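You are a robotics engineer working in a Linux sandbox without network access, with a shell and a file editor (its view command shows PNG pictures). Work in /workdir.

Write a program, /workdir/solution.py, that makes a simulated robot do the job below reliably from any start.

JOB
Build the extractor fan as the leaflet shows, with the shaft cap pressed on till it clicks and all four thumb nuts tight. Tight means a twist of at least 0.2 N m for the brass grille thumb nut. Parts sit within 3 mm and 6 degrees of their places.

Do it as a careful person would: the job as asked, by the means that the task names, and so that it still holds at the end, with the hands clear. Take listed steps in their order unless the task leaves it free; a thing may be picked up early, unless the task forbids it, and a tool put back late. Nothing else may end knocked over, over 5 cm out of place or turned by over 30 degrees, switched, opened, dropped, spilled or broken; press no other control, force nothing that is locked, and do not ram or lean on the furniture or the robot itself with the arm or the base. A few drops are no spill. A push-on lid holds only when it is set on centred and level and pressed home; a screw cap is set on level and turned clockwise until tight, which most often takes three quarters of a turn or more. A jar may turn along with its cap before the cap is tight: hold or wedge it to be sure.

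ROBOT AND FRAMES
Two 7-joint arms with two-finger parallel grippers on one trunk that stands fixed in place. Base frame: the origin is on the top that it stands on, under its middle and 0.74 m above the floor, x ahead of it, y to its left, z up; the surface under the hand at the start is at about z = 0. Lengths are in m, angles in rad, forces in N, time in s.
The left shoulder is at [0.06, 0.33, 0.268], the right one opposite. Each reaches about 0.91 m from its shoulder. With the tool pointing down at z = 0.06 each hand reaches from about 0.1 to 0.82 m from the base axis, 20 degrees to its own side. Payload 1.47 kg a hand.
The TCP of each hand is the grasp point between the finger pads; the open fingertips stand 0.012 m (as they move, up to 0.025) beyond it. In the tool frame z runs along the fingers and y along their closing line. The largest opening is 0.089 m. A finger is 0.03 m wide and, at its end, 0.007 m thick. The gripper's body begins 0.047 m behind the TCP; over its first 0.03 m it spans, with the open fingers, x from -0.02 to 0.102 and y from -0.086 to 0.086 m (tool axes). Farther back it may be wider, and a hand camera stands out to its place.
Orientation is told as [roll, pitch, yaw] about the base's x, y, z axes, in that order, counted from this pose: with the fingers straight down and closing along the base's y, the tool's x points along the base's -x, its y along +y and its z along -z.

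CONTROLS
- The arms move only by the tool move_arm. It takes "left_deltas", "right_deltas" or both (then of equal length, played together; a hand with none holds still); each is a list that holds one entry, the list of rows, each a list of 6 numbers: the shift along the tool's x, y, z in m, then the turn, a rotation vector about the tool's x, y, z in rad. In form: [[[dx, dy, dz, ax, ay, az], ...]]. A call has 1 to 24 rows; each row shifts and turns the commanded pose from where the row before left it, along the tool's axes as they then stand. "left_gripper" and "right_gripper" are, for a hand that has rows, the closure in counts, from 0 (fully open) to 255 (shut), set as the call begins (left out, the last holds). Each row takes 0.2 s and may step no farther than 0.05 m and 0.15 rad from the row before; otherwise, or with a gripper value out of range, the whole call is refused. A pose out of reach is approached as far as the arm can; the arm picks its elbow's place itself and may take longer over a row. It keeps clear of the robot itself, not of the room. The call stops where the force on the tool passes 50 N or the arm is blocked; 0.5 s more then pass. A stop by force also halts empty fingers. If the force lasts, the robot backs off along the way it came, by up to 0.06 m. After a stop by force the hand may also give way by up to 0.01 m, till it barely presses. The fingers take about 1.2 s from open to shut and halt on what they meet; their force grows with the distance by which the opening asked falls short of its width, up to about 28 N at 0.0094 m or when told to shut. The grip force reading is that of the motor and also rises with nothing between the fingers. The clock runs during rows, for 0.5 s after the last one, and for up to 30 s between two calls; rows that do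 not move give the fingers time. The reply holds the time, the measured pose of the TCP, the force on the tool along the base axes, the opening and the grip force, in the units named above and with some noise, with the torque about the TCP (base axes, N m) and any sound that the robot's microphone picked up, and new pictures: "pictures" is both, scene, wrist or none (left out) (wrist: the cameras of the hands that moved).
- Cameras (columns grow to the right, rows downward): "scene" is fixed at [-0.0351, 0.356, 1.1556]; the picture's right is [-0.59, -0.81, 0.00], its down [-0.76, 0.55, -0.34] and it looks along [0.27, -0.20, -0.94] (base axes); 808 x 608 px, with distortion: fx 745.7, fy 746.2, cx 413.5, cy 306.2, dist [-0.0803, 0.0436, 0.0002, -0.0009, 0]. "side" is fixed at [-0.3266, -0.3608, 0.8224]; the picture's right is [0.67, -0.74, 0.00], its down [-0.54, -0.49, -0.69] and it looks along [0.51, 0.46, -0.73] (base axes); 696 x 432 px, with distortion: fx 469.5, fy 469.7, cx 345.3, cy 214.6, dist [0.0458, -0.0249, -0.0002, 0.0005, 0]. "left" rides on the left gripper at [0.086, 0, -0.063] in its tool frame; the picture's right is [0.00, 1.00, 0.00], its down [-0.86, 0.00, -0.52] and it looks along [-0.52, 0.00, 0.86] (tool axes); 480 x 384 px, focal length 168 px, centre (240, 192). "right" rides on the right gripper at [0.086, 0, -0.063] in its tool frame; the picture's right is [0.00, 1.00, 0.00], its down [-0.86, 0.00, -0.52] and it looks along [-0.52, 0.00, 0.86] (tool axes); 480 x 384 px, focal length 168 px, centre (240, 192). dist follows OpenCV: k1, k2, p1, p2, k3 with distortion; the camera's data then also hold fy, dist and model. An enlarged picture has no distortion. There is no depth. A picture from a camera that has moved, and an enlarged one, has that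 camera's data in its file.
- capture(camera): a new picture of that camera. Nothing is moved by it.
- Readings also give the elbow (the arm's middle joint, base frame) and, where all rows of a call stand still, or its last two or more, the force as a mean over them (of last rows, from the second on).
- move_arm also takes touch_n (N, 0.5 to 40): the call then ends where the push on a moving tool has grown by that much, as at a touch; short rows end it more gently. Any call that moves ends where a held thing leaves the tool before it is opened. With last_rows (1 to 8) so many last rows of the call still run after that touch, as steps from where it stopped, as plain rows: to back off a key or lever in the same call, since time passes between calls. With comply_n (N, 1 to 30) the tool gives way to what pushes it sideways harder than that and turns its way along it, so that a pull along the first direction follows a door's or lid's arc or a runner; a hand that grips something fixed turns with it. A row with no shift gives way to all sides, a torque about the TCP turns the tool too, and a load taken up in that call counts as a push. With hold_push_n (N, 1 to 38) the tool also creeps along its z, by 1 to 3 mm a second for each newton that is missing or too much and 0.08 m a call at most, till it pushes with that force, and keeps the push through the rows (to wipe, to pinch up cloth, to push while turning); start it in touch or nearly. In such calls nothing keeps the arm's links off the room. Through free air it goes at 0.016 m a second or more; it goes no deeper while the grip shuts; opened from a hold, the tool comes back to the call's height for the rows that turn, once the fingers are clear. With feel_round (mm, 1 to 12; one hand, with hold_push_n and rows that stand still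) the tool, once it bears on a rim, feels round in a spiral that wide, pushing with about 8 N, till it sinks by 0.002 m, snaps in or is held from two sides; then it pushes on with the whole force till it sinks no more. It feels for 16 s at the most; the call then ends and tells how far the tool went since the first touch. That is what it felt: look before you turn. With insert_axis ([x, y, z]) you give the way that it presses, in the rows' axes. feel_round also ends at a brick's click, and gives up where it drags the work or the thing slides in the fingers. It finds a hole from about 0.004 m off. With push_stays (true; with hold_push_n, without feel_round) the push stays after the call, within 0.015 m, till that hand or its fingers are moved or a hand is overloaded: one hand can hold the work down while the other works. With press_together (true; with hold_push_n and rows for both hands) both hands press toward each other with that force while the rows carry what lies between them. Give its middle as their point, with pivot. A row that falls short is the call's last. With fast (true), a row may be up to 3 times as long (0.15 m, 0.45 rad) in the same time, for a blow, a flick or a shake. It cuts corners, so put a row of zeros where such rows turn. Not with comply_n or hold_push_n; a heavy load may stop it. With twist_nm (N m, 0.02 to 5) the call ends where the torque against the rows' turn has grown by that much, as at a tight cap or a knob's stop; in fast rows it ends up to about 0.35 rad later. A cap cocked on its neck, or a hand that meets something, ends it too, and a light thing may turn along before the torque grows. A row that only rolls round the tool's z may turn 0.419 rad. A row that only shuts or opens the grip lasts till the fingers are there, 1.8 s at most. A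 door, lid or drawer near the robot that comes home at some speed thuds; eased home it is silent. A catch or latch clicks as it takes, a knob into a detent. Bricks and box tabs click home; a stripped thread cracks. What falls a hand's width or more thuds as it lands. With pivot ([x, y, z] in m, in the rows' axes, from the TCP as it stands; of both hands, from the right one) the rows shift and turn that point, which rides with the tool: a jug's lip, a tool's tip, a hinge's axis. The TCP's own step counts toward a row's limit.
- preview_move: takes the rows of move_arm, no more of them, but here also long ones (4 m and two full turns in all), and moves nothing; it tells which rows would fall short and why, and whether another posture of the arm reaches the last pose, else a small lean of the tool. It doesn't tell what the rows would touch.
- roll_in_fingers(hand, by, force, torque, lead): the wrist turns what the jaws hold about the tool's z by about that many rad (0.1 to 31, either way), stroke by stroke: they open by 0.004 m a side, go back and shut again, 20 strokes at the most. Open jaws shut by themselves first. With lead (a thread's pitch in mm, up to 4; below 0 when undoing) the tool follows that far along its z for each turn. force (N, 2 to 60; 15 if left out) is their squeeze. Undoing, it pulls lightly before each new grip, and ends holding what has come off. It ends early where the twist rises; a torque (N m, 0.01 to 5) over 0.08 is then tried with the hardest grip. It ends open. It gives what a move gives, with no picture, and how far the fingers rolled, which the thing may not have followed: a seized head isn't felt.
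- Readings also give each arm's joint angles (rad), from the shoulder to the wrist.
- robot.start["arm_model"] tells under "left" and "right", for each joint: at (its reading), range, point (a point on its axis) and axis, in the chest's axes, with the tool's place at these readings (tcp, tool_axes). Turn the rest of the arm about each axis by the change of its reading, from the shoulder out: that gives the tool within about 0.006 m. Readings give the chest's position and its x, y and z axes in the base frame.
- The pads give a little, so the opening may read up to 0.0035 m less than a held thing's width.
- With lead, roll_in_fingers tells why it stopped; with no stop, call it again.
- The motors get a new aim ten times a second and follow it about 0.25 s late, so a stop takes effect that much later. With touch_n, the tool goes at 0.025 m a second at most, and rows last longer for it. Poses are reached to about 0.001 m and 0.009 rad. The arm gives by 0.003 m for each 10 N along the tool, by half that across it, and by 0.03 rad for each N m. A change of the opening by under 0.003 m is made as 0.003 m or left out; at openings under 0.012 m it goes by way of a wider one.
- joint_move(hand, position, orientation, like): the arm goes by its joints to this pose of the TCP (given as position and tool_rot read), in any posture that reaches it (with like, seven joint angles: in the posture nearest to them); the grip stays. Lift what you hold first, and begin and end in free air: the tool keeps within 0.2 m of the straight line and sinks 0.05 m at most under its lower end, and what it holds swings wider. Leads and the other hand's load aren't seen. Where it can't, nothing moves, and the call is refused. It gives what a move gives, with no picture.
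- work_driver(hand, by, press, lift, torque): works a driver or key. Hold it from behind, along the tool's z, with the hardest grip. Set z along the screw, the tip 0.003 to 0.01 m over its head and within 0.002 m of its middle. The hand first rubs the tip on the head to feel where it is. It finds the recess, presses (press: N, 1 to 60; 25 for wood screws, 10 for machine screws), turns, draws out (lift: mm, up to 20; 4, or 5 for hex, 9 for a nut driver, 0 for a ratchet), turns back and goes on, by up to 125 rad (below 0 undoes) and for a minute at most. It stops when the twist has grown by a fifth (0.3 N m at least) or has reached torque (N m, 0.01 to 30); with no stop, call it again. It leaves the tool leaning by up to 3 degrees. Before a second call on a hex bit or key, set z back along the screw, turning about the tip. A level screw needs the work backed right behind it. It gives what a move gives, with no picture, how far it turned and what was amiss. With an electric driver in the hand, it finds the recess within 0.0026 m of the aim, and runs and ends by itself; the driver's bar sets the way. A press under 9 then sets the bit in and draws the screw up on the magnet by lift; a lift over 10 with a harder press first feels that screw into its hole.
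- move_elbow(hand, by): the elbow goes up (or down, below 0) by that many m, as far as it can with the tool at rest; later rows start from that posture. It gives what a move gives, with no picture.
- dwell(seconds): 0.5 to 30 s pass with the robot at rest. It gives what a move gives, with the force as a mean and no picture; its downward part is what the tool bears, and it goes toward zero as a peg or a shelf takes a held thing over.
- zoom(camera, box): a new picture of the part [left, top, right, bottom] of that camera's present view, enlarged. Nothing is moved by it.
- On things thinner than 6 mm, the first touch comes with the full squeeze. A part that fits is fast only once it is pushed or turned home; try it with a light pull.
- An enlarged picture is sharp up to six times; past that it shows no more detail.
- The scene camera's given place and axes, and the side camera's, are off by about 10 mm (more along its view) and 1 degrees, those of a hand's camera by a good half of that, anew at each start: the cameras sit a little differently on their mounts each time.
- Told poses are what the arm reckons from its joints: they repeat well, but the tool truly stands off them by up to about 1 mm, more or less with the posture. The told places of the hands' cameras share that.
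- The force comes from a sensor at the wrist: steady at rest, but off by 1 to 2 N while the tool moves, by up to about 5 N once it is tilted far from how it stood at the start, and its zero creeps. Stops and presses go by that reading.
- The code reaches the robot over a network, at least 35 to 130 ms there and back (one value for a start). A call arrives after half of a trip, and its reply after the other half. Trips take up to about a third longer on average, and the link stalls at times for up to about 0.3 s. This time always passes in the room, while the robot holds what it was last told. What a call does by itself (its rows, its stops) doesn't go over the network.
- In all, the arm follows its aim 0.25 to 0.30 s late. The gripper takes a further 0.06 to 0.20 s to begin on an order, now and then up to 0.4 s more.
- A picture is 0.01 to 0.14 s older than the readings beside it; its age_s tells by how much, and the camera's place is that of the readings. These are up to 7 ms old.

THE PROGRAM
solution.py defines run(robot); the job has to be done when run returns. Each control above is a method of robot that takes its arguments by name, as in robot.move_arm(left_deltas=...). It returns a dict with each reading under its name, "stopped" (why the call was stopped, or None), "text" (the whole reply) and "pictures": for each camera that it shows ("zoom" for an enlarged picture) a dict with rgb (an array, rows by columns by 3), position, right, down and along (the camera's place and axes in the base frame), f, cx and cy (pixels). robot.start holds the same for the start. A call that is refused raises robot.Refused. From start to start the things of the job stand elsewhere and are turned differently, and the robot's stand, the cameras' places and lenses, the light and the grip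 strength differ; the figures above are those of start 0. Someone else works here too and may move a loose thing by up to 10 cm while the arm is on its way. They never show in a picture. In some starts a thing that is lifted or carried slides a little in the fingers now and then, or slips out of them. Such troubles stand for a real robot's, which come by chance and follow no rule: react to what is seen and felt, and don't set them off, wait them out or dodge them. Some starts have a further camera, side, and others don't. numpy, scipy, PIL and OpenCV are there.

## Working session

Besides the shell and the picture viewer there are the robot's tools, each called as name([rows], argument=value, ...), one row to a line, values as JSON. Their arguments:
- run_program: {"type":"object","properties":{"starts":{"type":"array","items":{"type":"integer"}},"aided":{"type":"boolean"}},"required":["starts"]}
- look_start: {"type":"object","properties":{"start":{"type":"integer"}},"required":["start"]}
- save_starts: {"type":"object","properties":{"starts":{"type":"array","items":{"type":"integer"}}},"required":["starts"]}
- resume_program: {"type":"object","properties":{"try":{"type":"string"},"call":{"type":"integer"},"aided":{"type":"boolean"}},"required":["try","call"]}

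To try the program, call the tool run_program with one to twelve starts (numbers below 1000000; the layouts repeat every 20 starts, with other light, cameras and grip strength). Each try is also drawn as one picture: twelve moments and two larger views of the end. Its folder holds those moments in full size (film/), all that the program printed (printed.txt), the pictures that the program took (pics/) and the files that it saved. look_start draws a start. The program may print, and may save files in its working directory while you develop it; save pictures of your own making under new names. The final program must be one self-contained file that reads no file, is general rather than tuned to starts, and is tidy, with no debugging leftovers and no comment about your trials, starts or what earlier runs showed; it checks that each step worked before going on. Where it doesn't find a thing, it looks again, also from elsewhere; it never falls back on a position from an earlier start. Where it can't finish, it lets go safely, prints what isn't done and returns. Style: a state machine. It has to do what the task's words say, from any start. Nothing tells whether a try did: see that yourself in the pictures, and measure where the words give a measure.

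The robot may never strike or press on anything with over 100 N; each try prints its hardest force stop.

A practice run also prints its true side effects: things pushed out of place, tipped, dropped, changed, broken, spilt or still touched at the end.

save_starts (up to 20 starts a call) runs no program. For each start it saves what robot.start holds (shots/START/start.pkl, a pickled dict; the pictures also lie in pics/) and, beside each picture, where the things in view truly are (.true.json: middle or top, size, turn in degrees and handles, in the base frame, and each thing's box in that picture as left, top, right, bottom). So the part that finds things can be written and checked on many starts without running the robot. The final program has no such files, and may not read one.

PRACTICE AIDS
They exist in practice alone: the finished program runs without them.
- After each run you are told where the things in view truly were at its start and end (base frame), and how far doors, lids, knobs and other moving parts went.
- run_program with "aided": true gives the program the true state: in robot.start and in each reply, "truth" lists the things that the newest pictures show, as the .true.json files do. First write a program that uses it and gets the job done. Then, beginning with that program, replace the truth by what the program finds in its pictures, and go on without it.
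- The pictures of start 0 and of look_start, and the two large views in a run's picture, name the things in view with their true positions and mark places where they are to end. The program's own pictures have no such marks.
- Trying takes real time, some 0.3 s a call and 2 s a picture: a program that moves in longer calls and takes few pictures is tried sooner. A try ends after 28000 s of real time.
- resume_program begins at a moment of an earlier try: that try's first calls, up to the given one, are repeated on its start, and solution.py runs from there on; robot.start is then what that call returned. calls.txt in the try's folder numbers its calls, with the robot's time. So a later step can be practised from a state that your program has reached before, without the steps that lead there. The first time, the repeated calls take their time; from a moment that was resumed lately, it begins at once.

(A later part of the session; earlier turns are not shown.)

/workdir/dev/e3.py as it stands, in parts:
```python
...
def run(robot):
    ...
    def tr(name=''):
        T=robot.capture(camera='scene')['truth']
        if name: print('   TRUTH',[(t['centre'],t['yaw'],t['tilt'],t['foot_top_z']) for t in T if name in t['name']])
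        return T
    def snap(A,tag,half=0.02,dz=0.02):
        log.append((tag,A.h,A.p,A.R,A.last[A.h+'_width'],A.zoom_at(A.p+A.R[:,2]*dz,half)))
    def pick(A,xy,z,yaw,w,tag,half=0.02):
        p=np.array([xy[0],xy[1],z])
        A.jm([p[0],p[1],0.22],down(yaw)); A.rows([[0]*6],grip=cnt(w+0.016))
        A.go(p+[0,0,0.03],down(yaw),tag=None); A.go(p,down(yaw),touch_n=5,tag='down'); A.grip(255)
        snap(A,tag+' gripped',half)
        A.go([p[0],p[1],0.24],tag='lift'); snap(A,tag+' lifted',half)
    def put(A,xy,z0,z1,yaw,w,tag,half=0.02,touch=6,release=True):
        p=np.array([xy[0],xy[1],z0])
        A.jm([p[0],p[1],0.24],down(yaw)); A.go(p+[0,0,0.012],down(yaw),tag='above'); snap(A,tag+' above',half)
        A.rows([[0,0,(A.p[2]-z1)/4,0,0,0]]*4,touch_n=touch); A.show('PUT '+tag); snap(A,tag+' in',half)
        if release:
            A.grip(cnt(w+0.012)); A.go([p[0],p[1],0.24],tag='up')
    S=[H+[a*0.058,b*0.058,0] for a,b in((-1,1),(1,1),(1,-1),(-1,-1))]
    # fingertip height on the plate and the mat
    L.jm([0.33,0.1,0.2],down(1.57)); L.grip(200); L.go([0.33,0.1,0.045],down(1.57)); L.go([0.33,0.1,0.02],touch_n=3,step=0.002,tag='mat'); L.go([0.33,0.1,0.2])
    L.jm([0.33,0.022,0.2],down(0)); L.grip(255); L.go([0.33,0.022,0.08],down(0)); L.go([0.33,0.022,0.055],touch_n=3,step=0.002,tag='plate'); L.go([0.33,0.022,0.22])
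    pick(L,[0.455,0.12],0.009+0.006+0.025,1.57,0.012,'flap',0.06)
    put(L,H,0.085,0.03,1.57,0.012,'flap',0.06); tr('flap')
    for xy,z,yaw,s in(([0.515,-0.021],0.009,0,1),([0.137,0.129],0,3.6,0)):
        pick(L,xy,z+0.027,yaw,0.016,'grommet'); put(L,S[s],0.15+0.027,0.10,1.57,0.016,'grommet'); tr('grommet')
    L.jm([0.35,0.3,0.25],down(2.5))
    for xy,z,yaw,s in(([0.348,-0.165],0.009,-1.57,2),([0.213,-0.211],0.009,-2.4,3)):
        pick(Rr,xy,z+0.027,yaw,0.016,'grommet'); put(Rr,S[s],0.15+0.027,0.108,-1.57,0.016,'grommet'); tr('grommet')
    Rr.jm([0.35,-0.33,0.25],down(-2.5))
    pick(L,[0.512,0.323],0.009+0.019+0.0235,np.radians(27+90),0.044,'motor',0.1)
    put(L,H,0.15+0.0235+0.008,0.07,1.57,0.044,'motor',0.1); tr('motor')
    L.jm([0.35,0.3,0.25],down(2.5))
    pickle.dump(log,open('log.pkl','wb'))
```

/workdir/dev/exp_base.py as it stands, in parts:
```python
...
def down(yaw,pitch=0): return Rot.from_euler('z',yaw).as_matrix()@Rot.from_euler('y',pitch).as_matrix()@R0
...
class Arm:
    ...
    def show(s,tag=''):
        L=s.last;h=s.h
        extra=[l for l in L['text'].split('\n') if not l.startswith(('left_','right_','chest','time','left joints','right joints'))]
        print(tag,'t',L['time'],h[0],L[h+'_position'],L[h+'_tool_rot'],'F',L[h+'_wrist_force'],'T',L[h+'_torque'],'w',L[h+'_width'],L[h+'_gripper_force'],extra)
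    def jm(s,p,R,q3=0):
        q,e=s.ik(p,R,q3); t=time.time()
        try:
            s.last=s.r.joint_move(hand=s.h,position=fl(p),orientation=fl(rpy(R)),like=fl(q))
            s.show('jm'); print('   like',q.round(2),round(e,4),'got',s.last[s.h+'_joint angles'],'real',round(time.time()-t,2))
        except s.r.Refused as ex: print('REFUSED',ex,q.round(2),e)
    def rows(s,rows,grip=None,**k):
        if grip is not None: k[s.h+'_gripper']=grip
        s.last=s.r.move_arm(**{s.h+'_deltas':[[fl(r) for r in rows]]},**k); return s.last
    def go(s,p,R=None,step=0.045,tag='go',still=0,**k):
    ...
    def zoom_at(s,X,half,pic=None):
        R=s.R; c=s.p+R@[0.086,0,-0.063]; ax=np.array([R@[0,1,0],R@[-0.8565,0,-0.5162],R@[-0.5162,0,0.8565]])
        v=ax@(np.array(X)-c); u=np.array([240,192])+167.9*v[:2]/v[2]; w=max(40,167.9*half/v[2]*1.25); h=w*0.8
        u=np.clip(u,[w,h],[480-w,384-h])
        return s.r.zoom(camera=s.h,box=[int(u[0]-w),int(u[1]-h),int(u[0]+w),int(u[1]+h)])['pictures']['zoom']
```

View /workdir/v/a.png

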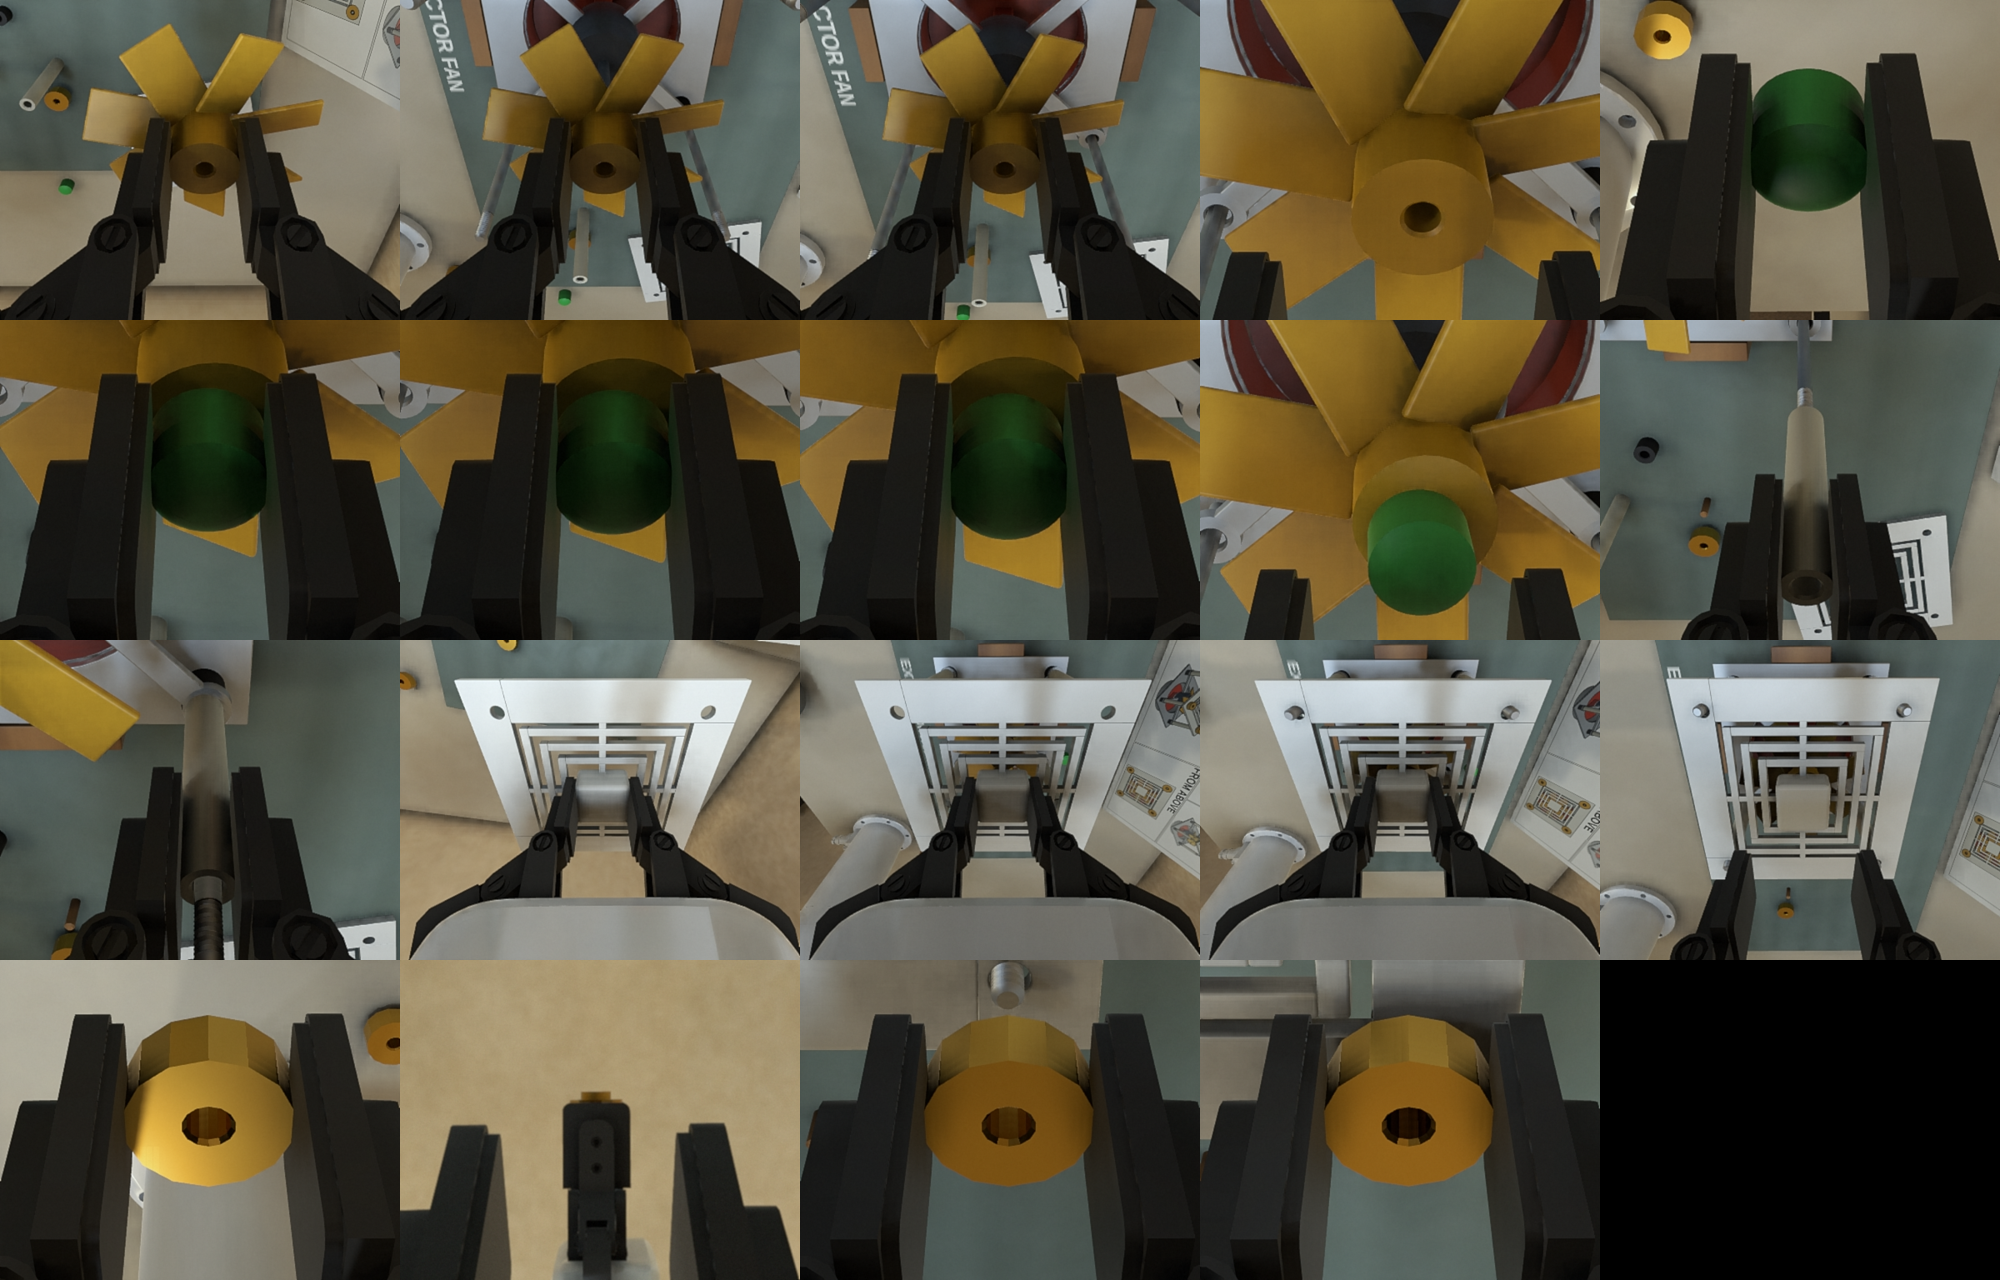

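```bash
cd /workdir
sed -n '1,3p;108,130p' runs/007_start3/calls.txt | tr '\n' ';'
python3 - <<'E'
s=open('/workdir/dev/e3.py').read()
a=s.index("    # fingertip height"); b=s.index("    pickle.dump")
s=s[:a]+'''    for y in (0.3,1.57,3.14,4.71):
        L.jm(H+[0,0,0.19],down(y)); L.go(H+[0,0,0.15],down(y),tag=None); snap(L,'shaft',0.02,0.04); L.go(H+[0,0,0.19],tag=None)
    L.jm([0.35,0.3,0.25],down(2.5))
    z=0.0485
    pick(Rr,[0.46,-0.19],z,-1.57,0.026,'imp',0.02)
    Rr.jm([0.35,-0.15,0.36],down(-3.14))
    L.jm([0.35,0.08,0.27],down(4.71,-1.55)); log.append(('imp side','left',L.p,L.R,0,L.zoom_at(Rr.p-[0,0,0.035],0.03))); L.jm([0.35,0.3,0.25],down(2.5))
    Rr.jm(H+[0.0005,0.0003,0.24],down(-1.57)); Rr.go(H+[0.0005,0.0003,0.162],down(-1.57))
    for i in range(26):
        Rr.rows([[0,0,0.002,0,0,0]]); Rr.show('press')
        if Rr.last['right_wrist_force'][2]>36: break
    tr('impeller')
'''+s[b:]
open('/workdir/dev/e5.py','w').write(s)
E
cat dev/exp_base.py dev/e5.py > solution.py
```

```text
1 2.7 s joint_move;2 4.6 s move_arm;3 6.1 s move_arm;108 155.9 s capture;109 158.5 s joint_move;110 160.1 s joint_move;111 161.4 s move_arm;112 162.7 s move_arm;113 165.1 s move_arm;114 166.6 s move_arm;115 167.6 s joint_move;116 168.7 s move_arm;117 170.4 s move_arm;118 172.3 s move_arm;119 173.8 s move_arm;120 174.0 s zoom;121 175.9 s move_arm;122 176.0 s zoom;123 177.6 s joint_move;124 178.7 s move_arm;125 178.9 s zoom;126 180.8 s move_arm;127 181.0 s zoom;128 182.3 s move_arm;129 183.4 s move_arm;130 183.5 s capture;
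```

resume_program(try="006_start3", call=109, aided=true)

```text
start 3: the program ran to its end; ended at 230 s after 58 calls; force stops 0; side effects: fn wheel is still touched; picture: runs/008_start3/film.png
truly, at the start (base frame, m): red draft flap middle [0.455, 0.12, 0.02], turned -90.0 degrees; fan motor middle [0.512, 0.323, 0.047], turned 27.0 degrees; yellow impeller middle [0.46, -0.19, 0.022], turned -90.0 degrees; white fan grille middle [0.449, -0.372, 0.019], turned 12.0 degrees; rubber grommet middle [0.515, -0.021, 0.015], turned 113.0 degrees; cream spacer sleeve middle [0.31, 0.19, 0.045], turned -90.0 degrees; rubber grommet middle [0.137, 0.129, 0.006], turned -180.0 degrees; cream spacer sleeve middle [0.24, 0.19, 0.045], turned -90.0 degrees; rubber grommet middle [0.348, -0.165, 0.015], turned -161.0 degrees; cream spacer sleeve middle [0.31, -0.27, 0.045], turned -90.0 degrees; rubber grommet middle [0.213, -0.211, 0.015], turned -52.0 degrees; cream spacer sleeve middle [0.24, -0.27, 0.045], turned -90.0 degrees; green shaft cap middle [0.278, -0.462, 0.008], turned -125.0 degrees; brass grille thumb nut middle [0.181, 0.309, 0.007], turned 122.0 degrees; brass grille thumb nut middle [0.228, 0.314, 0.016], turned 81.0 degrees; brass grille thumb nut middle [0.305, -0.309, 0.016], turned -141.0 degrees
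truly, at the end (base frame, m): red draft flap middle [0.331, -0.039, 0.03], turned -90.0 degrees; fan motor middle [0.331, -0.039, 0.082], turned 0.0 degrees; yellow impeller middle [0.331, -0.039, 0.1], turned -106.0 degrees; white fan grille middle [0.449, -0.372, 0.019], turned 12.0 degrees; rubber grommet middle [0.388, 0.019, 0.051], turned -159.0 degrees; cream spacer sleeve middle [0.31, 0.19, 0.045], turned -90.0 degrees; rubber grommet middle [0.272, 0.019, 0.051], turned 72.0 degrees; cream spacer sleeve middle [0.24, 0.19, 0.045], turned -90.0 degrees; cream spacer sleeve middle [0.31, -0.27, 0.045], turned -90.0 degrees; rubber grommet middle [0.271, -0.215, 0.015], turned -22.0 degrees; cream spacer sleeve middle [0.24, -0.27, 0.045], turned -90.0 degrees; green shaft cap middle [0.278, -0.462, 0.008], turned -125.0 degrees; brass grille thumb nut middle [0.181, 0.309, 0.007], turned 122.0 degrees; brass grille thumb nut middle [0.228, 0.314, 0.016], turned 81.0 degrees; brass grille thumb nut middle [0.305, -0.309, 0.016], turned -141.0 degrees; brass grille thumb nut middle [0.141, -0.399, 0.007], turned -2.0 degrees
] [0.005, 0.002, -1.576] F [-0.5, -1.3, 9.8] T [-0.15, 0.1, 0.0] w 0.0257 28.2 []
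press t 213.2 r [0.3309, -0.0387, 0.1526] [0.005, 0.0, -1.576] F [-1.2, -2.4, 12.0] T [-0.19, 0.16, -0.02] w 0.0257 27.7 []
press t 214.1 r [0.331, -0.0379, 0.1516] [0.005, 0.003, -1.576] F [-1.8, -1.5, 13.8] T [-0.12, 0.15, 0.01] w 0.0251 27.6 []
press t 215.0 r [0.331, -0.0373, 0.151] [0.005, 0.005, -1.576] F [-2.7, -1.9, 16.0] T [-0.16, 0.2, 0.0] w 0.0251 27.8 []
press t 215.9 r [0.3312, -0.0375, 0.1501] [0.005, 0.004, -1.576] F [-4.1, -2.9, 19.2] T [-0.23, 0.2, 0.0] w 0.0251 28.0 []
press t 216.9 r [0.3311, -0.0374, 0.149] [0.005, 0.004, -1.576] F [-4.5, -3.6, 20.2] T [-0.22, 0.19, -0.01] w 0.0251 28.4 []
press t 217.8 r [0.3311, -0.0376, 0.1467] [0.005, 0.004, -1.576] F [-4.2, -3.4, 20.2] T [-0.21, 0.19, -0.01] w 0.0251 28.1 []
press t 218.7 r [0.3311, -0.0376, 0.1465] [0.004, 0.005, -1.576] F [-5.4, -4.9, 24.2] T [-0.18, 0.26, 0.01] w 0.0251 28.0 []
press t 219.6 r [0.3312, -0.0376, 0.1463] [0.003, 0.007, -1.576] F [-6.9, -6.9, 28.5] T [-0.16, 0.31, 0.02] w 0.0251 28.0 []
press t 220.5 r [0.3311, -0.0375, 0.1457] [0.004, 0.006, -1.576] F [-8.3, -8.1, 32.0] T [-0.22, 0.32, 0.01] w 0.0251 27.8 []
press t 221.4 r [0.3314, -0.038, 0.1405] [0.005, 0.007, -1.576] F [-5.9, -6.5, 24.6] T [-0.12, 0.23, 0.0] w 0.0251 27.8 []
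press t 222.3 r [0.3314, -0.0381, 0.1369] [0.005, 0.007, -1.576] F [-4.7, -4.4, 21.6] T [-0.11, 0.18, 0.0] w 0.0248 27.8 []
press t 223.2 r [0.3314, -0.0382, 0.135] [0.004, 0.005, -1.576] F [-4.6, -5.9, 21.9] T [-0.17, 0.23, 0.0] w 0.0248 27.8 []
press t 224.1 r [0.3311, -0.0383, 0.1323] [0.006, 0.004, -1.576] F [-4.6, -5.6, 20.5] T [-0.19, 0.19, 0.0] w 0.0248 28.1 []
press t 225.0 r [0.3313, -0.0382, 0.1299] [0.006, 0.004, -1.576] F [-4.7, -5.3, 19.5] T [-0.18, 0.09, 0.0] w 0.0248 28.2 []
press t 225.9 r [0.3313, -0.0381, 0.128] [0.006, 0.004, -1.576] F [-4.4, -4.9, 18.9] T [-0.16, 0.1, -0.01] w 0.0248 27.8 []
press t 226.9 r [0.3311, -0.0381, 0.1258] [0.006, 0.004, -1.576] F [-4.1, -4.9, 18.9] T [-0.17, 0.13, 0.0] w 0.0248 27.1 []
press t 227.8 r [0.3313, -0.0379, 0.1243] [0.006, 0.004, -1.576] F [-5.0, -5.6, 20.1] T [-0.17, 0.11, 0.0] w 0.0248 27.1 []
press t 228.7 r [0.3314, -0.0379, 0.1242] [0.004, 0.005, -1.576] F [-6.4, -5.7, 24.6] T [-0.16, 0.21, 0.0] w 0.0248 27.7 []
press t 229.6 r [0.3314, -0.0379, 0.1241] [0.004, 0.007, -1.574] F [-8.1, -7.4, 29.1] T [-0.19, 0.23, 0.02] w 0.0248 27.7 []
   TRUTH [([0.331, -0.039, 0.1], -106.0, 1, [0.086, 0.114])]
```

```bash
cd /workdir && ls && ls src dev runs && cat dev/exp_base.py
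```

```text
dev
pics
runs
shots
solution.py
src
start0
tools_list.py
v
dev:
armfit.py
e1.py
e2.py
e3.py
e4.py
e5.py
exp_base.py
f1.py
f2.py
kin0.py
lib.py
mont.py
pr.sh
util.py

runs:
002_start1
003_start3
004_start3
005_start3
006_start3
007_start3
008_start3

src:
00_head.py
10_geometry.py
30_vision.py
import numpy as np, time, pickle
from scipy.spatial.transform import Rotation as Rot
R0=np.diag([-1.,1,-1])
def rot(rpy): return Rot.from_euler('xyz',rpy).as_matrix()@R0
def rpy(R): return Rot.from_matrix(R@R0.T).as_euler('xyz')
def down(yaw,pitch=0): return Rot.from_euler('z',yaw).as_matrix()@Rot.from_euler('y',pitch).as_matrix()@R0
def rod(a,t):
    K=np.array([[0,-a[2],a[1]],[a[2],0,-a[0]],[-a[1],a[0],0]])
    return np.eye(3)+np.sin(t)*K+(1-np.cos(t))*K@K
def fl(x): return [float(v) for v in x]
class Arm:
    def __init__(s,robot,h):
        start=robot.start; s.r=robot; s.h=h; s.last=start
        m=start['arm_model'][h]; c=np.array(start['chest position']); C=np.array(start['chest axes']).T
        s.q0=np.array(m['at']); s.lim=np.array(m['range'])
        s.P=np.array(m['point'])@C.T+c; s.A=np.array(m['axis'])@C.T; s.A/=np.linalg.norm(s.A,axis=1)[:,None]
        s.tcp=C@np.array(m['tcp'])+c; s.T=C@np.array(m['tool_axes']).T
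        s.sg=-1 if h=='left' else 1
    def fk(s,q):
        R=np.eye(3); t=np.zeros(3); P=[];A=[]
        for i in range(7):
            P.append(R@s.P[i]+t); A.append(R@s.A[i])
            Q=rod(s.A[i],q[i]-s.q0[i]); t=t+R@(s.P[i]-Q@s.P[i]); R=R@Q
        return R@s.tcp+t,R@s.T,np.array(P),np.array(A)
    def ik(s,p1,R1,q3=0):
        p1=np.array(p1); d=p1-0.25*R1[:,2]-s.P[0]; az=np.arctan2(d[1],d[0])*s.sg
        q=np.array([az-q3,0,q3,1.2,0,1.2,0.])
        pp,R,_,_=s.fk(q); x=R.T@R1[:,0]; q[6]=s.sg*np.arctan2(x[1],x[0])
        for i in range(60):
            p,R,P,A=s.fk(q); J=np.vstack([np.cross(A,p-P).T,A.T]); J[:,2]=0
            e=np.r_[p1-p,Rot.from_matrix(R1@R.T).as_rotvec()]
            dq=J.T@np.linalg.solve(J@J.T+1e-4*np.eye(6),e); q+=dq/max(1,abs(dq).max()/0.3)
        q[6]=(q[6]+np.pi)%(2*np.pi)-np.pi
        return q,np.linalg.norm(e)
    @property
    def p(s): return np.array(s.last[s.h+'_position'])
    @property
    def R(s): return rot(s.last[s.h+'_tool_rot'])
    def show(s,tag=''):
        L=s.last;h=s.h
        extra=[l for l in L['text'].split('\n') if not l.startswith(('left_','right_','chest','time','left joints','right joints'))]
        print(tag,'t',L['time'],h[0],L[h+'_position'],L[h+'_tool_rot'],'F',L[h+'_wrist_force'],'T',L[h+'_torque'],'w',L[h+'_width'],L[h+'_gripper_force'],extra)
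    def jm(s,p,R,q3=0):
        q,e=s.ik(p,R,q3); t=time.time()
        try:
            s.last=s.r.joint_move(hand=s.h,position=fl(p),orientation=fl(rpy(R)),like=fl(q))
            s.show('jm'); print('   like',q.round(2),round(e,4),'got',s.last[s.h+'_joint angles'],'real',round(time.time()-t,2))
        except s.r.Refused as ex: print('REFUSED',ex,q.round(2),e)
    def rows(s,rows,grip=None,**k):
        if grip is not None: k[s.h+'_gripper']=grip
        s.last=s.r.move_arm(**{s.h+'_deltas':[[fl(r) for r in rows]]},**k); return s.last
    def go(s,p,R=None,step=0.045,tag='go',still=0,**k):
        p0,Ra=s.p,s.R; p=np.array(p); R=Ra if R is None else R
        rv=Rot.from_matrix(Ra.T@R).as_rotvec()
        n=int(max(1,np.ceil(np.linalg.norm(p-p0)/step),np.ceil(np.linalg.norm(rv)/0.14)))
        rows=[[*((Ra@Rot.from_rotvec(rv*i/n).as_matrix()).T@(p-p0)/n),*(rv/n)] for i in range(n)]+[[0]*6]*still
        for i in range(0,len(rows),24):
            s.rows(rows[i:i+24],**k)
            if s.last['stopped']: break
        if tag: s.show(tag)
        return s.last
    def grip(s,c,n=1):
        s.rows([[0]*6]*n,grip=c); s.show('grip %d'%c)
    def zoom_at(s,X,half,pic=None):
        R=s.R; c=s.p+R@[0.086,0,-0.063]; ax=np.array([R@[0,1,0],R@[-0.8565,0,-0.5162],R@[-0.5162,0,0.8565]])
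        v=ax@(np.array(X)-c); u=np.array([240,192])+167.9*v[:2]/v[2]; w=max(40,167.9*half/v[2]*1.25); h=w*0.8
        u=np.clip(u,[w,h],[480-w,384-h])
        return s.r.zoom(camera=s.h,box=[int(u[0]-w),int(u[1]-h),int(u[0]+w),int(u[1]+h)])['pictures']['zoom']
```

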